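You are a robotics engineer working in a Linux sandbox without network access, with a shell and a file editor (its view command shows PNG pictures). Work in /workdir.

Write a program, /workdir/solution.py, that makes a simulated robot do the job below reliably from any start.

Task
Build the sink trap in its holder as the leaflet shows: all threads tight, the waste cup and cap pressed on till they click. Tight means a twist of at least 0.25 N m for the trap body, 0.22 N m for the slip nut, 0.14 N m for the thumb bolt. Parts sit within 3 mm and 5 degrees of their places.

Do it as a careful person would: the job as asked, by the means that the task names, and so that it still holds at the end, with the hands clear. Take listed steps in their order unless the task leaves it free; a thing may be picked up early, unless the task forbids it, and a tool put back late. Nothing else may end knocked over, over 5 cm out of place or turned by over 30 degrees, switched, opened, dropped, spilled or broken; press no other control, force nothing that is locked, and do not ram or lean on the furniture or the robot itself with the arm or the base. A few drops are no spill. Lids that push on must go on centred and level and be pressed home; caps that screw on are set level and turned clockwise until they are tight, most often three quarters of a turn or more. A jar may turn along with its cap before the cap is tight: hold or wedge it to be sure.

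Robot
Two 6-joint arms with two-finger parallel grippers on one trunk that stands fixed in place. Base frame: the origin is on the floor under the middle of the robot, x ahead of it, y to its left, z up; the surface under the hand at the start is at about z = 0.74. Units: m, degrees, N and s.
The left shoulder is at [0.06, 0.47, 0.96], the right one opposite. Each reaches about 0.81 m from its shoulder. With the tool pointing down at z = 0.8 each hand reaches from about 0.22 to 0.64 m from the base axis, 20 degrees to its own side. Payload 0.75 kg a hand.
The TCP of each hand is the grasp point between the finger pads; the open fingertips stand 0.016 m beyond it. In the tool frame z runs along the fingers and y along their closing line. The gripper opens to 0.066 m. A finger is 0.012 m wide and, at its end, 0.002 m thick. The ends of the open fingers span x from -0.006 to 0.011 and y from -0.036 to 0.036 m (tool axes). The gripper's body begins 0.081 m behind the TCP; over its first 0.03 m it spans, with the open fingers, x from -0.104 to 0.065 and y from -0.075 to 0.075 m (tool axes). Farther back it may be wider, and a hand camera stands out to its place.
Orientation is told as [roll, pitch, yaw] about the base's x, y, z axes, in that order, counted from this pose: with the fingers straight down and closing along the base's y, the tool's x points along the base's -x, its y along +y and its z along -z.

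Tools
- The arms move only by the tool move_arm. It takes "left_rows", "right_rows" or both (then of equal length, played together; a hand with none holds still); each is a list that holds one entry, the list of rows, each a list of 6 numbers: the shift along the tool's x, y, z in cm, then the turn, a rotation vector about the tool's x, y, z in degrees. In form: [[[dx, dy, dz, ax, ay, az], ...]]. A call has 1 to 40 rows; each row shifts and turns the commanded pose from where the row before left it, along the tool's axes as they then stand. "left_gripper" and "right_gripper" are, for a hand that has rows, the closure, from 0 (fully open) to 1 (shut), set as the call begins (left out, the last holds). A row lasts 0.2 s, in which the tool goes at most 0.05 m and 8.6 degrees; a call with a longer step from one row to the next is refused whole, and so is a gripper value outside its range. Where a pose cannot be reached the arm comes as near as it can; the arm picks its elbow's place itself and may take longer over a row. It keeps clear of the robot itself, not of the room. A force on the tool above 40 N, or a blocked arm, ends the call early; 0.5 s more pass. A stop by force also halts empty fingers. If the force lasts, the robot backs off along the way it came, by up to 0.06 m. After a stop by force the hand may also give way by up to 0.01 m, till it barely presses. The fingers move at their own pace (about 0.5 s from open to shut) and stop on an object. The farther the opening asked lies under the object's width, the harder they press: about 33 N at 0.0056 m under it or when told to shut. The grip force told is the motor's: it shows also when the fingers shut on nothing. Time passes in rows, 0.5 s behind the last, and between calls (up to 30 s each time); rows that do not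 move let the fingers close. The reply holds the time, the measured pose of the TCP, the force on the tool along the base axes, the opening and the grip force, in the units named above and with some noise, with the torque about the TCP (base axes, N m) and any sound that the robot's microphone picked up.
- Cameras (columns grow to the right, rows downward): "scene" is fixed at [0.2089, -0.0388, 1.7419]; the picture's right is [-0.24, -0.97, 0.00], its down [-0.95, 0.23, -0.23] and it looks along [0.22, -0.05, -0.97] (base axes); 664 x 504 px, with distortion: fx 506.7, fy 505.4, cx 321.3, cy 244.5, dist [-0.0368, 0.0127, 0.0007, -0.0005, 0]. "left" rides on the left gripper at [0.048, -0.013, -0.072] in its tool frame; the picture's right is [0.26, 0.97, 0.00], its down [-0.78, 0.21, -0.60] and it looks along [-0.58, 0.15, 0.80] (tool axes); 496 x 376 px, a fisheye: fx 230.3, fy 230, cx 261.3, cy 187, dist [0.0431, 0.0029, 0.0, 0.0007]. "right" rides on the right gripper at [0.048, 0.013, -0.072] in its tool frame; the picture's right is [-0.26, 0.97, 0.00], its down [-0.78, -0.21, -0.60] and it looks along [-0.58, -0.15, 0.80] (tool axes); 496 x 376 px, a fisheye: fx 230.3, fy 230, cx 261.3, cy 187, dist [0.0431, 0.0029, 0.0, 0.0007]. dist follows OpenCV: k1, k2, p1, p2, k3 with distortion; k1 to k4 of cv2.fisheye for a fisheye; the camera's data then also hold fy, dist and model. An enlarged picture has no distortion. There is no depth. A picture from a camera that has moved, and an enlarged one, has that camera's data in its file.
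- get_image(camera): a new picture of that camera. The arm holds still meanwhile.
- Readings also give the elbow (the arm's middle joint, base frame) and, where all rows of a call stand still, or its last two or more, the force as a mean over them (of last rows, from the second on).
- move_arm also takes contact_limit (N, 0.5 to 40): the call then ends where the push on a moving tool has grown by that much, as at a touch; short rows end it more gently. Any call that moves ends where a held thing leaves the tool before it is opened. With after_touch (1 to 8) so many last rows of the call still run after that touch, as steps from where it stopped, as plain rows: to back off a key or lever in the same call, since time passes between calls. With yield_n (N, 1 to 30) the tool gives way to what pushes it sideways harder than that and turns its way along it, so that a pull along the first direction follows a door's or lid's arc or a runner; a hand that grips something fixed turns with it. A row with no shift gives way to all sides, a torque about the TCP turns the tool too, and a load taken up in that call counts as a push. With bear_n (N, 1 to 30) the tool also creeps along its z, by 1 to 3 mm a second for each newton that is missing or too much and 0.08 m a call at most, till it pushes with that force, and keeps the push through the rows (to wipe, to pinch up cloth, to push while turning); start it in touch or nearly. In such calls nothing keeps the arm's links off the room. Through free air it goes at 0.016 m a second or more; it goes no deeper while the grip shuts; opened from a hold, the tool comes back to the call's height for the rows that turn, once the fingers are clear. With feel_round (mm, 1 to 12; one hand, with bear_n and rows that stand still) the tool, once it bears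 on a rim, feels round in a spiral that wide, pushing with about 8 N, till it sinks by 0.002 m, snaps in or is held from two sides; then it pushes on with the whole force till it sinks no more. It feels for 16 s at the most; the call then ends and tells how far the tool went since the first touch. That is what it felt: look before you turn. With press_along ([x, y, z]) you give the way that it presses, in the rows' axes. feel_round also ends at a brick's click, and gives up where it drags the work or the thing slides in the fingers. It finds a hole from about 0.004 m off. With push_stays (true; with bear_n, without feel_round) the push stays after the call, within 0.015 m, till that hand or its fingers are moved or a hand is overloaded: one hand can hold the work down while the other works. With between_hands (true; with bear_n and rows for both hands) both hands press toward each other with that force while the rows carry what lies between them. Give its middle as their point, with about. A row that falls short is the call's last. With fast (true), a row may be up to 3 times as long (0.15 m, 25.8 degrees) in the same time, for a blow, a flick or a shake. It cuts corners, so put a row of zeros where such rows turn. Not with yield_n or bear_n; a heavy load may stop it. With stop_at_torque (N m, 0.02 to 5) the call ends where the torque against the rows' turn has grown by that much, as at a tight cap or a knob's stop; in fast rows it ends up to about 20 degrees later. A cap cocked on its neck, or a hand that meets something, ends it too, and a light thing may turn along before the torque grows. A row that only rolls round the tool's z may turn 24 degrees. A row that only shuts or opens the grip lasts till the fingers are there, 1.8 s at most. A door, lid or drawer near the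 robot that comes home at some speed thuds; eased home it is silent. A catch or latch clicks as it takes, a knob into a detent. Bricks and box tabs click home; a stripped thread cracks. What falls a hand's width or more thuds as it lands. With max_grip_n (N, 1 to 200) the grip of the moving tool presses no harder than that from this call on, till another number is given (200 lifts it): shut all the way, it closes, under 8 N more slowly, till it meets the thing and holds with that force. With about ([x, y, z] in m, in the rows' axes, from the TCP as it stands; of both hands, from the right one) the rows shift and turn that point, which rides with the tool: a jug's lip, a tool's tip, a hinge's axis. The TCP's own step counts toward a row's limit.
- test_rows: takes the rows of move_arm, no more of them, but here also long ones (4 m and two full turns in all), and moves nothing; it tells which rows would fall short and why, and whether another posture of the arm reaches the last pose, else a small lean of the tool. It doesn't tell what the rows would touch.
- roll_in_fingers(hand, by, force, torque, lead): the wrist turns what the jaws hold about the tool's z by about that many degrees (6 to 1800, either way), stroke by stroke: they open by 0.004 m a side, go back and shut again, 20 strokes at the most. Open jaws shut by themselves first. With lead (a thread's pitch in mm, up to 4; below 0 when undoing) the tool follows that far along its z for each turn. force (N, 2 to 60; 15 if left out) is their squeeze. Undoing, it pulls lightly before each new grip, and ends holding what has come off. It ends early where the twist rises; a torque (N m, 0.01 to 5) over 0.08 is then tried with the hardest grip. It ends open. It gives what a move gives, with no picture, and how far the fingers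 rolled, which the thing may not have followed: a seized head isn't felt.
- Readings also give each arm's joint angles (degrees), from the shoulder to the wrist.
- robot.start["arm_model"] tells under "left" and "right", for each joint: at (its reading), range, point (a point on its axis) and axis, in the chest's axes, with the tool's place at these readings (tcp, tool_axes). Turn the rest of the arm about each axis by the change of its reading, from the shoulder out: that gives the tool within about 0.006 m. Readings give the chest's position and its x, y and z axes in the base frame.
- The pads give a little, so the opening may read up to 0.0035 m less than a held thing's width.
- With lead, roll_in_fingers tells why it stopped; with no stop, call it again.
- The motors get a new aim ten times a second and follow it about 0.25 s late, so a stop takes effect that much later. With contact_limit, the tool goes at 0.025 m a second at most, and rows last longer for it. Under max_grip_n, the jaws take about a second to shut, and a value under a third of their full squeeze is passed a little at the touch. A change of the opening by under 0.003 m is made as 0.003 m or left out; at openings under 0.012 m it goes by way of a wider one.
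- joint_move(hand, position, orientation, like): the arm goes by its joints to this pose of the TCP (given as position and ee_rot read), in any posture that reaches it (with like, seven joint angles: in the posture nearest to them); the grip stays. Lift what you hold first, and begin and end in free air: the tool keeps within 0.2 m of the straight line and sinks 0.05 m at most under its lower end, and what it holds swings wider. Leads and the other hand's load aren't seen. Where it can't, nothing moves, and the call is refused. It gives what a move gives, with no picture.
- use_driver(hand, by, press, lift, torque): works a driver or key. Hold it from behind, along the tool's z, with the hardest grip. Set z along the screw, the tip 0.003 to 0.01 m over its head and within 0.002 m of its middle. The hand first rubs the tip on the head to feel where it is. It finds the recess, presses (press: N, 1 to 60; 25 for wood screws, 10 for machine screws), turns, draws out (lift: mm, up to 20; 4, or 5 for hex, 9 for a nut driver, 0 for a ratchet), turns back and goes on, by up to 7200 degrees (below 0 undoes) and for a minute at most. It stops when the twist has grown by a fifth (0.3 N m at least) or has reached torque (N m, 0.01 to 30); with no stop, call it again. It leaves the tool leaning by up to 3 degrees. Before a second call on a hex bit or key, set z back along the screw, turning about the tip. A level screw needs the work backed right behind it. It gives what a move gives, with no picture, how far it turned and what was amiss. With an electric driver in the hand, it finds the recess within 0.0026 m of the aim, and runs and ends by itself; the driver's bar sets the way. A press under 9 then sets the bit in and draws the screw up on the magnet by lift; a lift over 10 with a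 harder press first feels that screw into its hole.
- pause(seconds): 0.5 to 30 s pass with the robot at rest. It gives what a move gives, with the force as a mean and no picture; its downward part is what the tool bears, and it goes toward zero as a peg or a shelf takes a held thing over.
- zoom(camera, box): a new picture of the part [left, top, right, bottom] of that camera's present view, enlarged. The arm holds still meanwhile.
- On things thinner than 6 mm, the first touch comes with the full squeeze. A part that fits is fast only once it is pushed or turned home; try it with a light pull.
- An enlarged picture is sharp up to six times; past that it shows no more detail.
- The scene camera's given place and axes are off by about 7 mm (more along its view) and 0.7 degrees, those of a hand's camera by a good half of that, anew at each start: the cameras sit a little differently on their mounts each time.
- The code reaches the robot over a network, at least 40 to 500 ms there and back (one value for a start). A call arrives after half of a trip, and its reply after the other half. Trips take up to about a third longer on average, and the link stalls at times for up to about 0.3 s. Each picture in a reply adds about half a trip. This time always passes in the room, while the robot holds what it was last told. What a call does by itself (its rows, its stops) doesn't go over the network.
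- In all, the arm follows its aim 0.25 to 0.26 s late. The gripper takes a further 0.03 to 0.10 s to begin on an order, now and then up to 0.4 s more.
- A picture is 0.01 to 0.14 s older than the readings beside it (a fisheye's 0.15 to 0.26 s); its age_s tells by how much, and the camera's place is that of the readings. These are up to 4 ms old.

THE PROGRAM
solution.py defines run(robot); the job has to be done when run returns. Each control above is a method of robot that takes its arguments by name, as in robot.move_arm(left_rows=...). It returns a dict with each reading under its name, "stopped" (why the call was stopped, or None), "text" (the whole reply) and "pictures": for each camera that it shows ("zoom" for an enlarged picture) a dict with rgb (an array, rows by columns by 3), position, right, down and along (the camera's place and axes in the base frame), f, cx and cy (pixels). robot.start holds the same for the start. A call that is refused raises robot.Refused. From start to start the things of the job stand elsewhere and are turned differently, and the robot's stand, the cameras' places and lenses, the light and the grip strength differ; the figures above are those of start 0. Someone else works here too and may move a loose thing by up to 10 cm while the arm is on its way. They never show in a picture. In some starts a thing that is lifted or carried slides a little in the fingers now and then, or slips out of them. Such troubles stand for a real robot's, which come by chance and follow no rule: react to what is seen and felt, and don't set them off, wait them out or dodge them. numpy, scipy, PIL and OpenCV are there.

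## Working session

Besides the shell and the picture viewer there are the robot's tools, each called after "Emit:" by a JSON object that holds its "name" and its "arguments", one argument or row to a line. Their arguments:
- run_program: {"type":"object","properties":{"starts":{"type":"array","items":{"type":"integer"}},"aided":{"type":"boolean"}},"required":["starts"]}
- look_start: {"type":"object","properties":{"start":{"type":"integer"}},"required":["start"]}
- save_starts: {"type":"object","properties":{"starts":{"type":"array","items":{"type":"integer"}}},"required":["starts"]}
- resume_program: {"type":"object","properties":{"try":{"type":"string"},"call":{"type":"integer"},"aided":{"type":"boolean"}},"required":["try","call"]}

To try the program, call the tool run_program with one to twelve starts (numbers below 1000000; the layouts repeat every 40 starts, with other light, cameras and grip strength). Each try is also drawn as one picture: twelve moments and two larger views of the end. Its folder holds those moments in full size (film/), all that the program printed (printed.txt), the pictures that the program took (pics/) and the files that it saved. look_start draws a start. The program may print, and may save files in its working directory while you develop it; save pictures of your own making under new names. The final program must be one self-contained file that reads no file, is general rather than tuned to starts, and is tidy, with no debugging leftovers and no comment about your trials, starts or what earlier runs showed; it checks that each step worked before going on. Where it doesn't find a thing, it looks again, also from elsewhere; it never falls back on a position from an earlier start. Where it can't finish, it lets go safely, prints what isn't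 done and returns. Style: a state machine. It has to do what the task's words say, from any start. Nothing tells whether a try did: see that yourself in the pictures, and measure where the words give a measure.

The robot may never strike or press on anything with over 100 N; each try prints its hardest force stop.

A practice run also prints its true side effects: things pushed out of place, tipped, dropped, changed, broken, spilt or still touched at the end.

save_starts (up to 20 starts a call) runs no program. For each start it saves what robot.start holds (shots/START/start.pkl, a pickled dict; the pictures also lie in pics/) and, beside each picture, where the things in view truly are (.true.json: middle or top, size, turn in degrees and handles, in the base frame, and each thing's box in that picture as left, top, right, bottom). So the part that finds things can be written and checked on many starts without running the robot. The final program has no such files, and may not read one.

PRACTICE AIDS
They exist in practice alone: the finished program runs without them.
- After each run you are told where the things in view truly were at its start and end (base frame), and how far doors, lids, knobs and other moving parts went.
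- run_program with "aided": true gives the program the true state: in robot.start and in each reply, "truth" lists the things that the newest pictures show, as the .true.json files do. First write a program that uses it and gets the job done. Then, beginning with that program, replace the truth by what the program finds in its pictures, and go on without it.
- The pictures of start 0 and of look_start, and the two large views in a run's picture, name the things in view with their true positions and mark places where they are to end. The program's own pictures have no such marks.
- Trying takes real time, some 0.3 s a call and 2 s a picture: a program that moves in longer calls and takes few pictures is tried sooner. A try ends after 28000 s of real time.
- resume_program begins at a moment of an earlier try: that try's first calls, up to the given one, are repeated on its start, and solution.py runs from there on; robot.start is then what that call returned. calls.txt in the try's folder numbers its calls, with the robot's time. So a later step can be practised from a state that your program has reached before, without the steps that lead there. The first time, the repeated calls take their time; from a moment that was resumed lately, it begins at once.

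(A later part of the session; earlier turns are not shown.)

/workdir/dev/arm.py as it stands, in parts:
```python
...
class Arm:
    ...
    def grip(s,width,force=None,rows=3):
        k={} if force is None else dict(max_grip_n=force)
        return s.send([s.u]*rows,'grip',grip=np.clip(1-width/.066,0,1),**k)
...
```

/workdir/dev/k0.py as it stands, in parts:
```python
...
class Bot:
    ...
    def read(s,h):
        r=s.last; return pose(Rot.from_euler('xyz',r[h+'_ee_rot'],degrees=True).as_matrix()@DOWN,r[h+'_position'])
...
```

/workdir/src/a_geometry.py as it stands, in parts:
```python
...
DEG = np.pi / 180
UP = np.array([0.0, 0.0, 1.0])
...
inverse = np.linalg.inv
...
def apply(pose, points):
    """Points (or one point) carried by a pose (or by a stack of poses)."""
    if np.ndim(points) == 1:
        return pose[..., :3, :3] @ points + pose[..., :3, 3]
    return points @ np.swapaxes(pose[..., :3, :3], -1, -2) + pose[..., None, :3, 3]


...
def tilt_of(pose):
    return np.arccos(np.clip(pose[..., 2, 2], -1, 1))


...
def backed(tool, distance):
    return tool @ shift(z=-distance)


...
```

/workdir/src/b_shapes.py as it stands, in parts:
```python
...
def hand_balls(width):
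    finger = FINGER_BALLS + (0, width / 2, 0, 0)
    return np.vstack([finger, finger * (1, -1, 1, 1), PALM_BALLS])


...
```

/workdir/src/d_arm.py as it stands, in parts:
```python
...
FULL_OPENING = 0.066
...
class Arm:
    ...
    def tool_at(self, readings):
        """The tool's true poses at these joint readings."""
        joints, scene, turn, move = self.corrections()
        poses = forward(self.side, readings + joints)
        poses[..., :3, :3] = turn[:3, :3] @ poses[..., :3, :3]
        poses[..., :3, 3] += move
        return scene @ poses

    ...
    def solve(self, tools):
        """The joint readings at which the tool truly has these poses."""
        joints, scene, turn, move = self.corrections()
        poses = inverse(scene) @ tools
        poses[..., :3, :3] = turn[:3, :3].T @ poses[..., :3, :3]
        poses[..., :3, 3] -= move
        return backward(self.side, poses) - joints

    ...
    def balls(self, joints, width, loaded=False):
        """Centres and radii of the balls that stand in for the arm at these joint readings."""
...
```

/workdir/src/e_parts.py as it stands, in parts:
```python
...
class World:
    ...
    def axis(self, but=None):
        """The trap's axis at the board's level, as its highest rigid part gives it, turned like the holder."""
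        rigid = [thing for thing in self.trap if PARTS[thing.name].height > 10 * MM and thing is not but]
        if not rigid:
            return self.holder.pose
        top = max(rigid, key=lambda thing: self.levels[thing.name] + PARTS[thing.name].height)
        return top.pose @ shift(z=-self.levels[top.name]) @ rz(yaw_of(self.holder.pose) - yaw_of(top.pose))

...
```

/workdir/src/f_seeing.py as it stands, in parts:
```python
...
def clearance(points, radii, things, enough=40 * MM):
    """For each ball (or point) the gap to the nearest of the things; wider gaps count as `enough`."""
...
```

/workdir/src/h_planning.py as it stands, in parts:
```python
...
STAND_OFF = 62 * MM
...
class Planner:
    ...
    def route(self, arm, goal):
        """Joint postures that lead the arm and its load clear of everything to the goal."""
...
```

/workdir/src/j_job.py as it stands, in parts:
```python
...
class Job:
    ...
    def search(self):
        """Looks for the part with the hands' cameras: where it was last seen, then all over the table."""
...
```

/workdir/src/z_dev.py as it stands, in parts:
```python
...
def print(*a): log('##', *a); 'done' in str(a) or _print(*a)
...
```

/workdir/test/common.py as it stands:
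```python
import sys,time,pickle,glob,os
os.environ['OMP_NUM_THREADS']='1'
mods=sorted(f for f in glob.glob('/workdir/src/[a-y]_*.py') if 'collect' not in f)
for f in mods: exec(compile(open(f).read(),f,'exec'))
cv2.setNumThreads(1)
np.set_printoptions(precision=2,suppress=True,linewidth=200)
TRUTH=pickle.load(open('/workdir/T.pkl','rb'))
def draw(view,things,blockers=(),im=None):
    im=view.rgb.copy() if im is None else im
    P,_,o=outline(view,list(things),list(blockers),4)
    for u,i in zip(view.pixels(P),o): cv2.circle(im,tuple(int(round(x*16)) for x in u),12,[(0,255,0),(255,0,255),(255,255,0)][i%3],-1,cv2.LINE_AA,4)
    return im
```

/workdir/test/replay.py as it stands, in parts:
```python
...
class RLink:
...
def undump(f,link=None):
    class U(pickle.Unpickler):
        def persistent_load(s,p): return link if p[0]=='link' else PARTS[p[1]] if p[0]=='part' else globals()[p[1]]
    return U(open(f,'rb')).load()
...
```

```bash
cd /workdir; cat > test/p275.py <<'E'
exec(open('/workdir/test/replay.py').read())
run='042_start275'
link=RLink(); job,*rest=undump(f'/workdir/runs/{run}/L/job455.pkl',link); print(rest)
st=undump(f'/workdir/runs/{run}/L/080.pkl',link); link.readings=st[-1]
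w=job.world; P=job.planner; arm=job.hands.arms[1]
pick=P.pick(job.part,0,0); goal=arm.solve(backed(pick.tool,STAND_OFF)); print(np.degrees(arm.joints),np.degrees(goal),arm.width,pick.grip.opening)
stops=P.route(arm,goal); print(np.degrees(stops))
S=np.vstack([arm.joints,stops]); axis=w.axis()
for a,b in zip(S,S[1:]):
    for t in np.linspace(0,1,21):
        j=a+(b-a)*t; out=[]
        for wd in (arm.width,FULL_OPENING):
            c,r=arm.balls(j,wd); g=clearance(c,r,w.trap,.2); k=g.argmin(); out.append((round(g[k]*1e3),k))
        T=arm.tool_at(j); top=apply(inverse(T),apply(axis,UP*.2125))
        print(round(t,2),np.degrees(j).round(),out,'tcp',((T[:3,3]-axis[:3,3])*1e3).round(),'pitch',round(180-tilt_of(T)/DEG),'top in tool',(top*1e3).round())
print(len(hand_balls(0)))
E
python3 test/p275.py
```

```text
[455, 80, 80, array([ 0.45, -0.07,  0.75]), 'plan']
[ 60.26  24.86  68.35 -35.56  78.82  70.86] [   4.55   44.08   74.45   37.24   74.29 -117.16] 0.0159 0.066
[[   4.55   39.59   72.44   36.26   79.54 -113.2 ]
 [   4.55   44.08   74.45   37.24   74.29 -117.16]]
0.0 [ 60.  25.  68. -36.  79.  71.] [(52, np.int64(3)), (51, np.int64(1))] tcp [-44. -13. 283.] pitch 37 top in tool [ 8. 24. 80.]
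0.05 [ 57.  26.  69. -32.  79.  62.] [(36, np.int64(3)), (32, np.int64(3))] tcp [-34. -26. 268.] pitch 33 top in tool [ 0. 36. 60.]
0.1 [ 55.  26.  69. -28.  79.  52.] [(24, np.int64(3)), (16, np.int64(3))] tcp [-26. -39. 254.] pitch 29 top in tool [-8. 46. 41.]
0.15 [ 52.  27.  69. -25.  79.  43.] [(20, np.int64(2)), (3, np.int64(3))] tcp [-18. -52. 241.] pitch 26 top in tool [-16.  54.  23.]
0.2 [ 49.  28.  69. -21.  79.  34.] [(22, np.int64(6)), (2, np.int64(4))] tcp [-10. -64. 228.] pitch 22 top in tool [-24.  62.   7.]
0.25 [ 46.  29.  69. -18.  79.  25.] [(24, np.int64(8)), (7, np.int64(6))] tcp [ -4. -77. 216.] pitch 18 top in tool [-33.  69.  -7.]
0.3 [ 44.  29.  70. -14.  79.  16.] [(27, np.int64(10)), (10, np.int64(8))] tcp [  3. -89. 205.] pitch 15 top in tool [-41.  77. -20.]
0.35 [ 41.  30.  70. -10.  79.   6.] [(32, np.int64(10)), (14, np.int64(10))] tcp [   8. -101.  195.] pitch 11 top in tool [-51.  84. -30.]
0.4 [38. 31. 70. -7. 79. -3.] [(42, np.int64(10)), (24, np.int64(10))] tcp [  14. -113.  185.] pitch 7 top in tool [-62.  91. -38.]
0.45 [ 35.  31.  70.  -3.  79. -12.] [(48, np.int64(31)), (38, np.int64(10))] tcp [  19. -124.  176.] pitch 4 top in tool [-75.  98. -43.]
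0.5 [ 32.  32.  70.   0.  79. -21.] [(57, np.int64(38)), (54, np.int64(10))] tcp [  24. -135.  168.] pitch 0 top in tool [-90. 104. -45.]
0.55 [ 30.  33.  71.   4.  79. -30.] [(61, np.int64(38)), (61, np.int64(38))] tcp [  29. -147.  161.] pitch 4 top in tool [-107.  107.  -44.]
0.6 [ 27.  34.  71.   8.  79. -40.] [(68, np.int64(38)), (68, np.int64(38))] tcp [  34. -158.  155.] pitch 7 top in tool [-126.  109.  -40.]
0.65 [ 24.  34.  71.  11.  79. -49.] [(77, np.int64(38)), (77, np.int64(38))] tcp [  39. -169.  149.] pitch 11 top in tool [-146.  108.  -33.]
0.7 [ 21.  35.  71.  15.  79. -58.] [(89, np.int64(38)), (89, np.int64(38))] tcp [  45. -180.  145.] pitch 15 top in tool [-167.  103.  -23.]
0.75 [ 18.  36.  71.  18.  79. -67.] [(103, np.int64(38)), (103, np.int64(38))] tcp [  50. -191.  140.] pitch 18 top in tool [-187.   95.  -10.]
0.8 [ 16.  37.  72.  22.  79. -76.] [(119, np.int64(38)), (119, np.int64(38))] tcp [  56. -202.  137.] pitch 22 top in tool [-207.   84.    5.]
0.85 [ 13.  37.  72.  25.  79. -86.] [(137, np.int64(38)), (137, np.int64(38))] tcp [  62. -214.  134.] pitch 25 top in tool [-225.   69.   23.]
0.9 [ 10.  38.  72.  29.  79. -95.] [(156, np.int64(38)), (156, np.int64(38))] tcp [  68. -226.  132.] pitch 29 top in tool [-240.   53.   42.]
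0.95 [   7.   39.   72.   33.   80. -104.] [(177, np.int64(38)), (177, np.int64(38))] tcp [  75. -238.  131.] pitch 32 top in tool [-253.   34.   64.]
1.0 [   5.   40.   72.   36.   80. -113.] [(199, np.int64(38)), (199, np.int64(38))] tcp [  82. -252.  130.] pitch 36 top in tool [-263.   15.   87.]
0.0 [   5.   40.   72.   36.   80. -113.] [(199, np.int64(38)), (199, np.int64(38))] tcp [  82. -252.  130.] pitch 36 top in tool [-263.   15.   87.]
0.05 [   5.   40.   73.   36.   79. -113.] [(199, np.int64(38)), (199, np.int64(38))] tcp [  82. -252.  127.] pitch 36 top in tool [-265.   15.   85.]
0.1 [   5.   40.   73.   36.   79. -114.] [(198, np.int64(38)), (198, np.int64(38))] tcp [  82. -251.  125.] pitch 36 top in tool [-266.   15.   83.]
0.15 [   5.   40.   73.   36.   79. -114.] [(198, np.int64(38)), (198, np.int64(38))] tcp [  82. -251.  122.] pitch 36 top in tool [-267.   15.   81.]
0.2 [   5.   40.   73.   36.   78. -114.] [(197, np.int64(38)), (197, np.int64(38))] tcp [  82. -251.  120.] pitch 36 top in tool [-269.   15.   79.]
0.25 [   5.   41.   73.   37.   78. -114.] [(197, np.int64(38)), (197, np.int64(38))] tcp [  82. -251.  117.] pitch 36 top in tool [-270.   15.   77.]
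0.3 [   5.   41.   73.   37.   78. -114.] [(197, np.int64(38)), (197, np.int64(38))] tcp [  83. -251.  115.] pitch 36 top in tool [-272.   15.   75.]
0.35 [   5.   41.   73.   37.   78. -115.] [(196, np.int64(38)), (196, np.int64(38))] tcp [  83. -251.  112.] pitch 36 top in tool [-273.   15.   73.]
0.4 [   5.   41.   73.   37.   77. -115.] [(196, np.int64(38)), (196, np.int64(38))] tcp [  83. -251.  110.] pitch 36 top in tool [-275.   15.   71.]
0.45 [   5.   42.   73.   37.   77. -115.] [(196, np.int64(38)), (196, np.int64(38))] tcp [  83. -251.  107.] pitch 36 top in tool [-276.   15.   69.]
0.5 [   5.   42.   73.   37.   77. -115.] [(196, np.int64(38)), (196, np.int64(38))] tcp [  83. -251.  105.] pitch 36 top in tool [-278.   15.   67.]
0.55 [   5.   42.   74.   37.   77. -115.] [(195, np.int64(38)), (195, np.int64(38))] tcp [  83. -251.  102.] pitch 36 top in tool [-279.   15.   65.]
0.6 [   5.   42.   74.   37.   76. -116.] [(195, np.int64(38)), (195, np.int64(38))] tcp [  83. -251.  100.] pitch 36 top in tool [-281.   15.   63.]
0.65 [   5.   43.   74.   37.   76. -116.] [(195, np.int64(38)), (195, np.int64(38))] tcp [  83. -251.   97.] pitch 36 top in tool [-282.   15.   61.]
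0.7 [   5.   43.   74.   37.   76. -116.] [(195, np.int64(38)), (195, np.int64(38))] tcp [  83. -251.   95.] pitch 36 top in tool [-283.   15.   59.]
0.75 [   5.   43.   74.   37.   76. -116.] [(195, np.int64(38)), (195, np.int64(38))] tcp [  82. -251.   92.] pitch 36 top in tool [-285.   15.   57.]
0.8 [   5.   43.   74.   37.   75. -116.] [(195, np.int64(38)), (195, np.int64(38))] tcp [  82. -251.   90.] pitch 36 top in tool [-286.   15.   55.]
0.85 [   5.   43.   74.   37.   75. -117.] [(195, np.int64(38)), (195, np.int64(38))] tcp [  82. -251.   87.] pitch 36 top in tool [-288.   15.   52.]
0.9 [   5.   44.   74.   37.   75. -117.] [(194, np.int64(38)), (194, np.int64(38))] tcp [  82. -251.   85.] pitch 36 top in tool [-289.   15.   50.]
0.95 [   5.   44.   74.   37.   75. -117.] [(194, np.int64(38)), (194, np.int64(38))] tcp [  82. -252.   82.] pitch 36 top in tool [-291.   15.   48.]
1.0 [   5.   44.   74.   37.   74. -117.] [(194, np.int64(38)), (194, np.int64(38))] tcp [  82. -252.   80.] pitch 36 top in tool [-292.   15.   46.]
51
```

```bash
cd /workdir; f=runs/042_start278/out.txt; n=$(grep -n "upper sealing ring: done" $f | cut -d: -f1); m=$(grep -n "waste strainer: done" $f | cut -d: -f1); sed -n "$((n-12)),${m}p" $f | grep -v "travel\|MISSING\|^    [a-z ]* err\[" | cut -c1-165 | awk '!/glide/ || /z2[012]/' | head -150
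```

```text
    glide#462 z222.2 [-1.1 -1.1 -0.4] 0.4° F[-3.4 -2.1 -2.2]
    glide#463 z223.6 [ 0.2 -0.5  1. ] 0.3° F[-2.5 -2.4 -1.6]
    glide#464 z218.8 [-0.3 -1.4 -0.9] 0.3° F[-0.8 -1.3 -1.1]
inspect [upper sealing ring] call 466 t1007.4 real 2137 cpu 80
  look84 r q0.81 st0.79 d0.1° [ 0.4 -0.2 -0.7] focus0.84 [ 0.2 -1.2  1. ] 3° err[ 0.2  0.5 -0.6] tilt 3/4 0.3s
  sits False [  0.2  -0.7 210. ] level 209.4 tilt 3.0
  look85 l q0.83 st0.83 d0.2° [-0.6 -0.7  0.1] focus0.79 [-0.3  0.5  0.7] 2° err[-0.4  1.9 -0.4] tilt 1/4 0.4s
  sits True [ -0.5  -0.3 210.6] level 209.4 tilt 1.5
tick_off [upper sealing ring] call 470 t1018.5 real 2151 cpu 81
## upper sealing ring: done
plan [waste strainer] call 470 t1018.5 real 2151 cpu 81
  pick right 36 cost 0.0 at [ 491.4 -279.6  748.1] tilt 0 
take [waste strainer] call 470 t1018.5 real 2151 cpu 81
  look86 r q0.82 st0.00 d0.4° [-0.4 -1.5  1.1] focus0.79 [-0.2 -0.7  0. ] 1° err[-0.  -0.3  0.6] tilt 1/0 0.3s
  look87 r q0.76 st0.00 d0.1° [ 0.5  0.1 -0.1] focus0.72 [-0.1  0.3  0.3] 1° err[-0.1 -0.1  1. ] tilt 0/0 0.3s
    squeeze#478 w58.6 gf27.9
   load88 q0.77 w58.6 [ 0.2 -0.3 -0.1] [-0.3  0.2 -0.4] err[ 0.1 -0.2  1.2] tilt 1/1
insert [waste strainer] call 480 t1044.0 real 2183 cpu 83
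  look89 r q0.73 st0.71 d0.4° [ 0.3  0.3 -0.5] top err[-1.   0.7 -0.8] tilt 1/4 0.3s
   load89 q0.75 w58.0 [-1.   0.9  0.9] [-1.5  0.3  1.9] err[-0.6 -0.  -1. ] tilt 2/2
  look90 r q0.74 st0.72 d0.2° [-0.6  0.8  0.1] top err[-0.2  1.7 -1.5] tilt 0/4 0.2s
   load90 q0.73 w58.0 [-0.1 -0.   0.1] [-0.  0.  0.] err[ 0.2 -0.8  1. ] tilt 1/1
  look91 r q0.74 st0.72 d0.1° [ 0.1 -0.2  0.5] top err[-0.2  2.  -1.7] tilt 0/4 0.2s
   load91 q0.73 w58.0 [ 0.  0. -0.] [ 0.   0.  -0.1] err[-0.6 -0.4  0.4] tilt 0/0
    glide#489 z226.5 [-0.5 -0.4 -0.2] 0.1° F[ 1.1  1.9  0.7]
    glide#490 z221.9 [ 0.1  0.   3.7] 0.4° F[ 2.   3.4  1.5]
    glide#491 z221.6 [-0.1 -0.2  3.4] 0.4° F[ 1.7  2.3  1.7]
    glide#492 z221.1 [-0.1 -0.2  3. ] 0.5° F[-0.5 -0.5  2. ]
inspect [waste strainer] call 494 t1073.9 real 2246 cpu 85
  look92 r q0.83 st0.81 d0.1° [ 0.3 -0.1  0. ] focus0.83 [ 0.3  0.4  1.8] 3° err[ 0.  -0.   0.3] tilt 3/4 0.3s
  sits False [   0.3    0.4  200.5] level 199.0 tilt 2.9
  look93 l q0.85 st0.84 d0.0° [ 0.1  0.2 -0.2] focus0.87 [ 0.5 -0.2  1.3] 3° err[ 0.3 -0.6  0.1] tilt 3/4 0.3s
  sits False [  0.3  -0.2 200.5] level 199.0 tilt 2.6
  look94 r q0.83 st0.82 d0.1° [-0.1  0.2  0.3] focus0.83 [ 0.   0.5  2. ] 3° err[ 0.   0.1  0.7] tilt 3/4 0.3s
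  sits False [ -0.2   0.2 200.9] level 199.0 tilt 3.5
## waste strainer: it is not seen to sit right
recover [waste strainer] call 501 t1096.8 real 2275 cpu 86
survey [waste strainer] call 501 t1096.8 real 2275 cpu 86
plan [waste strainer] call 511 t1105.7 real 2300 cpu 89
  pick right 36 cost 0.1 at [454.8 -16.3 949.2] tilt 3 
take [waste strainer] call 511 t1105.7 real 2300 cpu 89
  look95 r q0.80 st0.80 d0.1° [-0.5  0.9  0.1] focus0.71 [ 0.6 -0.7  0.1] 0° err[ 0.5 -0.7  0.8] tilt 3/4 0.4s
  look96 r q0.76 st0.76 d0.0° [-0.   0.1 -0.1] focus0.66 [-0.3  0.4 -0.1] 0° err[ 0.2 -0.3  0.7] tilt 3/4 0.4s
    glide#516 z227.2 [ 0.1 -0.5 -1. ] 0.3° F[-0.4  0.4 -0.5]
    glide#517 z216.1 [ 0.5 -1.1 -2.8] 0.3° F[ 1.6  0.9 -0.8]
    glide#518 z216.8 [-0.2 -0.4 -2. ] 0.2° F[-0.3 -0.3 -0.2]
    glide#519 z218.7 [-0.2  0.3 -0.2] 0.1° F[ 3.7  3.   0.2]
    squeeze#520 w58.7 gf28.0
   load97 q0.75 w58.7 [ 0.3  0.1 -0.2] [ 0.1  0.2  0.4] err[ 0.   0.  -0.3] tilt 3/3
insert [waste strainer] call 522 t1135.9 real 2337 cpu 91
  look98 r q0.73 st0.71 d0.2° [ 0.1 -0.8 -0.4] top err[-0.5  1.9 -1.4] tilt 0/3 0.2s
   load98 q0.75 w58.7 [-0.1  0.2  0.1] [ 0.2  0.  -0.1] err[-0.7  0.4  0.6] tilt 1/1
  look99 r q0.73 st0.70 d0.1° [-0.1 -0.1 -0. ] top err[-0.4  1.9 -1.6] tilt 0/3 0.2s
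   load99 q0.72 w58.7 [ 0.1 -0.1 -0.1] [-0.1 -0.   0.1] err[-0.6  0.2  0.9] tilt 0/0
  look100 r q0.74 st0.72 d0.1° [ 0.2  0.1  0.6] top err[-0.3  2.1 -1.7] tilt 0/3 0.2s
   load100 q0.73 w58.7 [ 0.  -0.1 -0. ] [ 0.   0.  -0.1] err[-0.6 -0.2  0.7] tilt 0/0
    glide#536 z223.2 [-0.7 -1.1 -1.9] 0.5° F[-0.7 -1.7 -1.8]
    glide#537 z219.5 [ 0.5  1.3  2.9] 0.5° F[-0.3 -1.7  2.3]
    glide#538 z219.6 [-0.2  1.4  3. ] 0.3° F[-1.6 -2.4  2.7]
    glide#539 z219.7 [-0.5  0.9  3.1] 0.1° F[-0.7 -1.9  0.2]
inspect [waste strainer] call 541 t1172.4 real 2404 cpu 93
  look101 r q0.83 st0.82 d0.1° [-0.3  0.1 -0.2] focus0.82 [ 1.   0.7  2.1] 9° err[-0.5  0.2  0.6] tilt 4/4 0.3s
  sits False [   1.1    0.6  200.8] level 199.0 tilt 4.1
  look102 l q0.84 st0.83 d0.1° [ 0.2 -0.1 -0. ] focus0.87 [ 1.2  0.3  1.9] 3° err[-0.3 -0.   0.7] tilt 3/4 0.3s
  sits False [   0.6    0.4  201.1] level 199.0 tilt 3.1
  look103 l q0.85 st0.85 d0.1° [-0.3 -0.  -0.3] focus0.87 [-0.   0.6  2.6] 3° err[-0.9  0.1  1.3] tilt 3/4 0.3s
  sits False [   0.2    0.9  201.7] level 199.0 tilt 3.2
## waste strainer: it is not seen to sit right
recover [waste strainer] call 547 t1187.5 real 2422 cpu 94
survey [waste strainer] call 547 t1187.5 real 2422 cpu 94
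plan [waste strainer] call 558 t1197.7 real 2452 cpu 97
inspect [waste strainer] call 558 t1197.7 real 2452 cpu 97
  look104 l q0.85 st0.84 d0.0° [ 0.  -0.1  0.2] focus0.87 [ 0.9 -0.2  2.1] 3° err[-0.5 -0.5  0.6] tilt 3/4 0.3s
  sits False [   0.6    0.1  200.9] level 199.0 tilt 2.8
  look105 l q0.85 st0.85 d0.0° [ 0.  -0.1  0.2] focus0.87 [ 0.7  0.3  1.9] 3° err[-0.5 -0.4  0.6] tilt 3/4 0.3s
  sits False [   0.6    0.3  201. ] level 199.0 tilt 3.0
  look106 l q0.84 st0.83 d0.1° [-0.   0.1 -0.5] focus0.87 [ 0.9  0.   1.9] 3° err[-0.2 -0.6  0.5] tilt 3/4 0.3s
  sits False [   0.8    0.1  200.8] level 199.0 tilt 2.9
## waste strainer: it is not seen to sit right
recover [waste strainer] call 565 t1219.8 real 2473 cpu 98
survey [waste strainer] call 565 t1219.8 real 2473 cpu 98
plan [waste strainer] call 576 t1229.6 real 2495 cpu 101
  pick right 36 cost 0.2 at [455.8 -17.  949. ] tilt 3 
take [waste strainer] call 576 t1229.6 real 2495 cpu 101
  look107 r q0.82 st0.81 d0.1° [ 0.2 -0.2 -0.3] focus0.84 [-0.6  0.5  0.1] 0° err[-0.8 -0.2  0.6] tilt 3/4 0.3s
  look108 r q0.82 st0.81 d0.1° [ 0.4  0.4  0.4] focus0.77 [ 0.1 -0.2  0.1] 0° err[-0.6 -0.4  0.7] tilt 3/4 0.3s
    glide#581 z227.3 [ 0.9 -0.5 -1.1] 0.3° F[-1.7 -4.  -1.9]
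    glide#582 z218.7 [ 2.2  0.  -0.2] 0.4° F[ 0.7  0.  -0.4]
    glide#583 z217.0 [ 0.3  0.2 -1.9] 0.3° F[ 0.9  1.8 -0.1]
    glide#584 z215.4 [ 0.2 -1.2 -3.5] 0.4° F[-1.3 -1.9 -1.7]
    glide#585 z216.9 [ 0.8 -0.9 -2. ] 0.3° F[ 1.7  1.1 -0.3]
    squeeze#586 w58.5 gf28.4
   load109 q0.72 w58.5 [-0.3 -0.2  0.2] [-0.6 -1.1 -0. ] err[ 0.1 -0.1  0.7] tilt 3/3
insert [waste strainer] call 588 t1260.5 real 2530 cpu 102
  look110 r q0.75 st0.72 d0.3° [ 0.4 -0.1 -0.3] top err[-0.6  1.3 -1. ] tilt 0/3 0.3s
   load110 q0.76 w58.5 [-0.   0.1  0. ] [ 0.   0.  -0.1] err[-0.7 -0.2 -0.5] tilt 0/0
  look111 r q0.74 st0.71 d0.3° [-0.5 -0.1 -0.2] top err[-0.1  2.1 -1.6] tilt 0/3 0.2s
   load111 q0.74 w58.5 [-0.1 -0.1  0.1] [-0.1  0.   0.1] err[-0.6 -0.2  0.8] tilt 0/0
  look112 r q0.73 st0.71 d0.1° [ 0.2  0.3  0.5] top err[ 0.   2.  -1.6] tilt 0/3 0.3s
   load112 q0.72 w58.5 [ 0.1  0.1 -0.1] [-0.  -0.1  0. ] err[-0.4 -0.5  0.5] tilt 0/0
    glide#601 z223.4 [ 0.6  0.3  0.2] 0.4° F[ 0.3 -0.4 -0.2]
    glide#602 z218.7 [ 2.2  0.9  4. ] 0.9° F[ 1.5  2.4  5.8]
    glide#603 z219.1 [ 2.   0.8  4.5] 0.9° F[-1.4 -0.2  5.5]
    glide#604 z218.6 [ 1.8  0.5  4. ] 0.7° F[ 1.3  1.8  5.8]
inspect [waste strainer] call 606 t1293.0 real 2592 cpu 105
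  look113 r q0.84 st0.83 d0.1° [-0.1 -0.1 -0.1] focus0.84 [-0.2  2.3  1.8] 3° err[-0.2 -0.   0.4] tilt 3/3 0.6s
  sits False [ -0.1   1.5 200.5] level 199.0 tilt 2.9
  look114 l q0.85 st0.83 d0.1° [-0.1 -0.1  0.2] focus0.87 [-0.   1.3  1.9] 3° err[-0.1 -0.3  0.8] tilt 3/3 0.5s
  sits False [ -0.3   1.5 201.2] level 199.0 tilt 3.2
  look115 r q0.84 st0.83 d0.1° [-0.4 -0.4  0.1] focus0.85 [-0.4  2.   1.9] 3° err[-0.2  0.2  0.6] tilt 3/3 0.4s
  sits False [ -0.    1.8 200.7] level 199.0 tilt 3.5
## waste strainer: it is not seen to sit right
recover [waste strainer] call 613 t1318.0 real 2623 cpu 107
survey [waste strainer] call 613 t1318.0 real 2623 cpu 107
plan [waste strainer] call 623 t1327.2 real 2646 cpu 112
  pick right 28 cost 0.3 at [454.8 -14.2 949.1] tilt 3 
take [waste strainer] call 623 t1327.2 real 2646 cpu 112
  look116 r q0.82 st0.80 d0.2° [-0.3  0.2 -0.2] focus0.84 [ 0.1 -0.7  0.1] 1° err[ 0.  -0.6  0.7] tilt 4/3 0.6s
  look117 r q0.80 st0.79 d0.2° [ 0.4  0.7  0.5] focus0.82 [ 0.  -0.2 -0. ] 0° err[ 0.  -0.8  0.6] tilt 3/3 0.3s
    glide#628 z229.4 [ 1.1 -0.4  0.3] 0.2° F[ 1.2  2.2  0.8]
    glide#629 z220.1 [ 1.1  0.9  1.2] 0.3° F[ 2.5  1.5  0.9]
    glide#630 z217.6 [ 1.5  0.1 -1.2] 0.4° F[ 2.4  1.8  0.2]
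    glide#631 z218.0 [ 0.   0.5 -0.8] 0.2° F[ 1.   1.5 -0.4]
    squeeze#632 w58.8 gf28.1
   load118 q0.75 w58.8 [ 0.4 -0.2 -0.3] [-1.6 -1.  -0.2] err[-0.2  0.2  0.1] tilt 3/3
insert [waste strainer] call 634 t1359.5 real 2684 cpu 114
  look119 r q0.77 st0.75 d0.3° [-0.2 -0.6 -0.5] top err[-0.5  0.6 -1.3] tilt 0/3 0.3s
   load119 q0.74 w58.8 [-0.1  0.1  0. ] [ 0.1 -0.  -0.1] err[-0.3 -0.2  0.9] tilt 1/0
  look120 r q0.75 st0.73 d0.1° [-0.1  0.1  0.1] top err[-0.3  0.7 -1.4] tilt 0/3 0.2s
   load120 q0.75 w58.8 [ 0.1  0.1 -0. ] [ 0.1 -0.  -0. ] err[-0.4  0.1  0.9] tilt 0/0
  look121 r q0.75 st0.72 d0.1° [ 0.3  0.3  0.1] top err[-0.2  0.7 -1.4] tilt 0/3 0.2s
   load121 q0.75 w58.8 [ 0.1 -0.1 -0. ] [-0.1 -0.1  0.1] err[-0.7  0.2  0.3] tilt 1/1
    glide#648 z226.1 [ 0.6  0.8  1.6] 0.3° F[ 1.2  2.6  0.5]
    glide#649 z217.9 [ 0.3  0.6  1.9] 0.3° F[-1.5 -0.9  0.1]
inspect [waste strainer] call 651 t1389.8 real 2741 cpu 116
  look122 r q0.83 st0.82 d0.0° [-0.1 -0.2  0.2] focus0.83 [-0.   0.8  0.4] 0° err[-0.3 -0.4  0.2] tilt 0/0 0.6s
  sits True [  0.4  -0.  199.5] level 199.0 tilt 0.2
tick_off [waste strainer] call 652 t1389.8 real 2743 cpu 117
## waste strainer: done
```

```bash
cd /workdir; cat > test/sits.py <<'E'
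import glob,re,sys
want=sys.argv[1]
for f in sorted(glob.glob('/workdir/runs/03[6-9]_*/out.txt')+glob.glob('/workdir/runs/04*/out.txt')):
    L=open(f).read().split('\n'); cur=None; out=[]
    for i,l in enumerate(L):
        m=re.match(r'(\w+) \[(.*)\] call',l)
        if m:
            cur=m.group(2)
            if cur==want and m.group(1) in('inspect','centre'): out.append('|' if m.group(1)=='inspect' else 'C')
        if l.startswith('  sits') and cur==want:
            t=re.search(r'tilt (\d+)/(\w+)',L[i-1]); q=re.search(r'focus([\d.]+)',L[i-1]); v=re.search(r'\[(.*)\] level ([\d.]+) tilt ([\d.]+)',l); p=[float(x) for x in v.group(1).split()]
            out.append(f"{l.split()[1][0]}(q{q.group(1)} t{v.group(3)}/{t.group(2) if t else '?'} r{(p[0]**2+p[1]**2)**.5:.1f} z{p[2]-float(v.group(2)):+.1f})")
    if out: print(f.split('/')[3],' '.join(out)[:260])
E
python3 test/sits.py "upper sealing ring"; echo; python3 test/sits.py "thumb bolt"
```

```text
036_start1 | T(q0.83 t1.0/0 r0.6 z-0.3)
036_start14 | T(q0.83 t1.2/0 r0.3 z-0.2)
036_start18 | T(q0.82 t0.6/0 r0.3 z-0.1)
036_start2 | F(q0.74 t4.3/4 r0.8 z+0.8) F(q0.69 t3.0/4 r0.6 z+0.4) F(q0.74 t3.2/4 r3.8 z-0.7) C | T(q0.75 t1.8/0 r0.4 z-0.3)
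036_start25 | F(q0.81 t2.1/0 r0.7 z-1.0) T(q0.84 t0.3/0 r1.5 z-1.5)
036_start27 | F(q0.83 t2.6/0 r0.8 z+1.0) T(q0.84 t0.7/0 r0.8 z-0.1)
036_start31 | F(q0.83 t2.0/0 r0.6 z-0.4) T(q0.81 t1.4/0 r1.3 z-0.5)
036_start36 | T(q0.78 t1.0/2 r0.1 z+0.5)
036_start6 | F(q0.81 t2.1/0 r0.7 z-1.2) T(q0.84 t0.8/0 r1.5 z-1.7)
039_start12 | F(q0.82 t1.9/0 r0.4 z-0.4) T(q0.86 t1.1/0 r0.6 z+0.4)
039_start16 | T(q0.84 t0.7/0 r0.6 z-0.2)
039_start20 | T(q0.80 t1.0/0 r0.5 z-0.6)
039_start22 | T(q0.87 t0.4/0 r0.4 z+0.4)
039_start225 | F(q0.86 t3.6/4 r1.8 z+1.4) F(q0.87 t4.1/4 r1.7 z+1.2) F(q0.87 t3.6/4 r2.3 z+1.8) C | T(q0.83 t0.5/0 r0.0 z+0.1)
039_start23 | F(q0.85 t3.1/0 r0.5 z+0.9) T(q0.83 t0.9/0 r0.1 z+0.4)
039_start24 | T(q0.84 t0.8/0 r0.1 z+0.1)
039_start28 | T(q0.79 t1.2/0 r0.5 z-0.5)
039_start29 | F(q0.82 t1.9/2 r0.2 z+1.1) F(q0.83 t2.1/2 r0.3 z+1.2) F(q0.80 t5.0/2 r1.5 z-1.9) C | T(q0.84 t0.7/0 r0.1 z-0.3)
039_start7 | T(q0.83 t1.3/0 r0.9 z-0.3)
039_start8 | T(q0.80 t1.1/0 r0.5 z-0.4)
042_start217 | T(q0.86 t0.9/0 r1.0 z-0.3)
042_start251 | T(q0.84 t0.7/0 r0.1 z+0.1)
042_start253 | T(q0.87 t0.3/0 r0.4 z+0.5)
042_start259 | T(q0.81 t0.9/0 r0.7 z-0.4)
042_start261 | T(q0.88 t0.2/0 r0.5 z+0.1)
042_start270 | T(q0.86 t0.6/0 r0.4 z+0.2)
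042_start272 | T(q0.83 t0.9/0 r0.6 z+0.1)
042_start274 | T(q0.83 t0.8/0 r0.4 z-0.5)
042_start275 | T(q0.85 t1.0/0 r0.7 z-0.2)
042_start277 | F(q0.81 t3.2/4 r2.0 z+0.9) F(q0.79 t3.7/4 r2.1 z+0.8) F(q0.88 t2.8/4 r2.8 z+1.6) C | T(q0.85 t0.4/0 r0.6 z-0.6)
042_start278 | F(q0.84 t3.0/4 r0.7 z+0.6) T(q0.79 t1.5/4 r0.6 z+1.2)
042_start279 | F(q0.67 t5.0/4 r0.7 z-0.2) F(q0.67 t5.1/4 r1.0 z-1.2) F(q0.67 t5.5/4 r0.9 z-1.5) C | T(q0.84 t1.5/0 r0.8 z-0.8)

036_start1 | T(q0.85 t0.3/0 r0.2 z-0.3) | T(q0.87 t0.4/0 r0.1 z+0.1)
036_start14 | T(q0.84 t0.2/0 r0.1 z+0.4) | T(q0.86 t0.6/0 r0.1 z+0.4)
036_start18 | T(q0.79 t0.9/0 r0.6 z-0.5) | T(q0.83 t0.7/0 r0.2 z+0.5)
036_start2 | T(q0.85 t1.0/0 r0.3 z+0.4) | T(q0.80 t1.5/0 r0.4 z-0.2)
036_start25 | T(q0.78 t0.8/0 r0.3 z+0.0) | T(q0.77 t0.6/0 r0.1 z-0.5)
036_start27 | T(q0.85 t0.6/0 r0.2 z+0.1) | T(q0.80 t0.7/0 r0.1 z+0.5)
036_start31 | T(q0.84 t1.3/0 r0.6 z-0.3) | T(q0.78 t0.7/0 r0.2 z+0.2)
036_start36 | T(q0.85 t0.5/0 r0.1 z+0.6) | T(q0.87 t0.4/0 r0.4 z+0.2)
036_start6 | T(q0.83 t1.1/0 r0.6 z-0.5) | T(q0.81 t1.0/0 r0.2 z+0.0)
039_start12 | T(q0.83 t1.0/0 r0.7 z-0.3) | T(q0.80 t0.9/0 r0.2 z+0.3)
039_start16 | T(q0.85 t1.0/0 r0.4 z+0.3) | T(q0.86 t1.1/0 r0.4 z+0.2)
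039_start20 | T(q0.87 t0.0/0 r0.1 z+0.3) | T(q0.80 t0.2/0 r0.0 z-0.3)
039_start22 | T(q0.84 t0.4/0 r0.2 z+0.1) | T(q0.86 t0.8/0 r0.2 z+0.2)
039_start225 | T(q0.87 t0.4/0 r0.1 z+0.3) | T(q0.86 t0.3/0 r0.1 z+0.9)
039_start23 | F(q0.67 t3.4/113 r4.1 z+6.9) | T(q0.88 t0.4/0 r0.1 z+0.7) | T(q0.85 t0.9/0 r0.2 z-0.1)
039_start24 | T(q0.87 t0.4/0 r0.1 z+0.4) | T(q0.87 t0.4/0 r0.1 z+0.2)
039_start28 | T(q0.81 t1.1/0 r0.3 z+0.3) | T(q0.78 t0.8/0 r0.4 z-0.1)
039_start29 | T(q0.87 t0.8/0 r0.4 z+0.3) | T(q0.85 t0.9/0 r0.3 z+0.4)
039_start7 | T(q0.80 t0.5/0 r0.4 z-0.1) | T(q0.85 t0.6/0 r0.2 z+0.1)
039_start8 | T(q0.87 t0.9/0 r0.4 z+0.1) | T(q0.83 t0.7/0 r0.3 z-0.1)
042_start217 | T(q0.84 t0.9/0 r0.1 z-0.3) | T(q0.84 t0.7/0 r0.2 z+0.3)
042_start251 | T(q0.84 t0.7/0 r0.1 z-0.5) | T(q0.87 t0.6/0 r0.3 z+0.0)
042_start253 | T(q0.85 t0.6/0 r0.2 z+0.2) | T(q0.84 t0.5/0 r0.4 z+0.0)
042_start259 | T(q0.82 t0.6/0 r0.4 z+0.2) | T(q0.81 t0.3/0 r0.3 z+0.0)
042_start261 | T(q0.54 t0.7/54 r0.5 z-1.5) | T(q0.75 t0.3/54 r0.4 z+0.4) | T(q0.77 t0.8/53 r0.9 z+1.1) | T(q0.75 t0.8/55 r1.0 z+0.9) | T(q0.68 t1.1/54 r0.7 z+0.9) | T(q0.79 t1.2/54 r0.3 z+1.1) | T(q0.70 t0.5/54 r0.7 z+1.2) | T(q0.69 t0.8/54 r1.0 z-1.5) | T(q0.71 t0.7/54 r0
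042_start270 | T(q0.88 t0.3/0 r0.2 z+0.4) | T(q0.86 t0.8/0 r0.1 z+0.3)
042_start272 | T(q0.81 t0.6/0 r0.1 z+0.4) | T(q0.83 t0.6/0 r0.3 z+0.1)
042_start274 | T(q0.77 t1.0/0 r0.7 z-0.7) | T(q0.78 t0.9/0 r0.4 z-0.1)
042_start275 | T(q0.67 t0.9/90 r4.3 z+0.0) | T(q0.67 t0.8/90 r0.9 z+1.6) | T(q0.67 t4.6/90 r3.0 z-0.2) | T(q0.72 t6.4/90 r2.1 z+0.8) | T(q0.69 t4.5/90 r2.2 z-0.8) | T(q0.67 t0.7/90 r0.6 z+0.2)
042_start277 | T(q0.80 t0.1/0 r0.1 z+0.1) | T(q0.77 t0.8/0 r0.4 z-0.2)
042_start278 | T(q0.83 t0.7/0 r0.2 z+0.3) | T(q0.82 t0.5/0 r0.1 z+0.6)
042_start279 | T(q0.68 t1.2/0 r0.5 z-0.6) | T(q0.77 t0.5/0 r0.2 z-0.2)
```

```bash
cd /workdir; sed -n '/^class Freedom/,$p' src/c_vision.py
```

```text
class Freedom:
    """A way in which some things may be off together: by the twist root @ (unit normal) about the pivot."""
    things: list
    pivot: np.ndarray
    root: np.ndarray

    @classmethod
    def within(cls, things, frame, degrees, millimetres):
        """Standard deviations about and along the axes of a frame."""
        sigmas = np.r_[np.broadcast_to(degrees, 3) * DEG, np.broadcast_to(millimetres, 3) * MM]
        return cls(things, frame[:3, 3], np.kron(np.eye(2), frame[:3, :3]) * sigmas)


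class Fit:
    """Lays the outlines of things on the edges of a view, moving them within their freedoms.

    Earlier freedoms carry the later ones along. The things keep their poses; see `placed`.
    """

    def __init__(self, view, things, blockers, freedoms):
        self.view, self.things, self.blockers, self.freedoms = view, things, blockers, freedoms
        self.state = np.zeros((len(freedoms), 6))
        self.spread = np.eye(self.state.size)
        self.owners, self.weights = np.zeros(0, int), np.zeros(0)

    def motion(self, thing, among=slice(None)):
        motion = np.eye(4)
        for freedom, state in list(zip(self.freedoms, self.state))[among][::-1]:
            if thing in freedom.things:
                motion = twisted(motion, freedom.root @ state, freedom.pivot)
        return motion

    def placed(self, thing, among=slice(None)):
        return self.motion(thing, among) @ thing.pose

    def sample(self, spacing):
        """Picks the edge points that show at present; they are kept in their owners' own frames."""
        things, blockers = ([Thing(t.name, t.shape, self.placed(t)) for t in group]
                            for group in (self.things, self.blockers))
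        points, tangents, self.owners = outline(self.view, things, blockers, spacing)
        back = inverse(np.array([thing.pose for thing in things]))[self.owners]
        self.samples = back @ np.stack([np.c_[points, np.ones(len(points))], np.c_[tangents, 0 * self.owners]], 2)

    def project(self):
        """Pixels and normals of the samples, and how they move with the state of each freedom."""
        poses = np.array([self.placed(thing) for thing in self.things])
        points, tangents = (poses[self.owners, :3] @ self.samples).transpose(2, 0, 1)
        motions = []
        for k, freedom in enumerate(self.freedoms):
            pivot = apply(self.motion(freedom.things[0], slice(k + 1)), freedom.pivot)
            moved = np.array([thing in freedom.things for thing in self.things])[self.owners]
            motions.append(self.view.motion(points, pivot) @ freedom.root * moved[:, None, None])
        return self.view.pixels(points), self.view.normals(points, tangents), motions

    def hunt(self, k, rounds=7, spacing=11, scale=1.0):
        """A coarse random search over one freedom that narrows round by round."""
        for step in range(rounds):
            if step % 3 == 0:
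                self.sample(spacing)
            pixels, normals, motions = self.project()
            moved = np.flatnonzero(motions[k].any((1, 2)))
            if len(moved) < 4 or scale * np.percentile(norm(motions[k][moved]), 90) < 1:
                return
            trials = RANDOM.standard_normal((1200, 6), np.float32) * np.float32(scale) * self.freedoms[k].root.any(0)
            trials[0] = 0
            motion = motions[k][moved].astype(np.float32)
            tolerance = max(2.5, 0.5 * scale * np.median(norm(motion)))
            spots = pixels[moved, :, None].astype(np.float32) + motion @ trials.T
            score = self.view.closeness(self.view.index(spots), normals[moved], tolerance)
            self.state[k] += trials[np.argsort(norm(self.state[k] + trials) ** 2 / 2 - score)[:8]].mean(0)
            scale *= 0.65

    def refine(self, blur=1):
        """Least squares on the nearby edges, each weighted by how clear and how near it is."""
        self.sample(4 * blur)
        self.weights = np.zeros(len(self.owners))
        if not len(self.owners):
            return self
        for reach, sigma in blur * np.array([(5, 2.0), (3, 1.0), (3, 0.6)]):
            pixels, normals, motions = self.project()
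            slopes = np.einsum("nk,nkj->nj", normals, np.concatenate(motions, 2))
            offsets, strength = self.view.edges_near(pixels, normals, reach)
            clear = np.maximum(strength - self.view.grain, 0) / (strength + 3)
            step, gain = np.zeros(self.state.size), 1 / (6 * sigma ** 2)
            for _ in range(6):
                match = clear * np.exp(-((offsets - (slopes @ step)[:, None]) / sigma) ** 2 / 2)
                match /= match.sum(1, keepdims=True) + 0.1
                self.weights = match.sum(1)
                self.spread = inverse(gain * (slopes.T * self.weights) @ slopes + np.eye(len(step)))
                step = self.spread @ (gain * slopes.T @ (match * offsets).sum(1) - self.state.ravel())
            self.state += step.reshape(-1, 6)
        return self

    def quality(self, things=None):
        """The share of the (given) things' outlines that lies on edges; 0 if hardly any is in view."""
        chosen = np.array([things is None or thing in things for thing in self.things])[self.owners]
        return self.weights[chosen].sum() / max(chosen.sum(), 20)

    def weakest(self):
        """The same share for the direction that matches least; it is low if only straight lines happen to fit."""
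        normals = self.project()[1]
        matched = (normals.T * self.weights) @ normals
        return np.linalg.eigvals(np.linalg.solve(normals.T @ normals + np.eye(2), matched)).real.min()

    def evidence(self):
        """How much more of the outlines lies on edges than would by chance."""
        return (self.weights - POOR_FIT).sum()


def finger_mount(view, mount, width):
    """The hand camera's true pose in the tool frame, from the fingers' straight edges; None if unseen."""
    lines = [((-0.86, 0, 16), (-24.5, 6.56, -48), np.linspace(0.04, 0.6, 16), -1),
             ((8, 3.04, 16), (14.3, 13.36, -12), np.linspace(0.06, 0.8, 12), 1),
             ((8, 0, 16), (-0.86, 0, 16), np.linspace(0.25, 0.75, 3), -1)]
    points, tangents = [], []
    for side in (1, -1):
        for start, end, along, bright_side in lines:
            start, end = (np.array([start, end]) * MM + (0, width / 2, 0)) * (1, side, 1)
            points += list(start + np.outer(along, end - start))
            tangents += [unit(end - start) * side * bright_side] * len(along)
    points, tangents = np.array(points), np.array(tangents)
    prior = np.diag(1 / np.r_[[0.3 * DEG] * 3, [4 * MM] * 3] ** 2)
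    view.pose, total = mount, np.zeros(6)
    for reach in (40, 25, 15, 8, 4, 3):
        normals, offsets = view.normals(points, tangents), np.arange(-reach - 2, reach + 2.01, 0.25)
        light = np.log(np.maximum(view.profiles(view.pixels(points), normals, offsets).max(2), 0) + 30)
        rise = light[:, 12:] - light[:, :-12]
        found, seen = offsets[6:-6][rise.argmax(1)], rise.max(1) > 0.2
        slopes, step = -np.einsum("nk,nkj->nj", normals, view.motion(points, view.eye)), np.zeros(6)
        for _ in range(8):
            weighted = slopes.T * seen / (1 + ((found - slopes @ step) * 5 / reach) ** 2)
            step = np.linalg.solve(weighted @ slopes + prior, weighted @ found - prior @ total)
        view.pose, total = twisted(view.pose, step), total + step
    return view.pose if np.mean(seen & (abs(found) < 1)) > 0.7 else None
```

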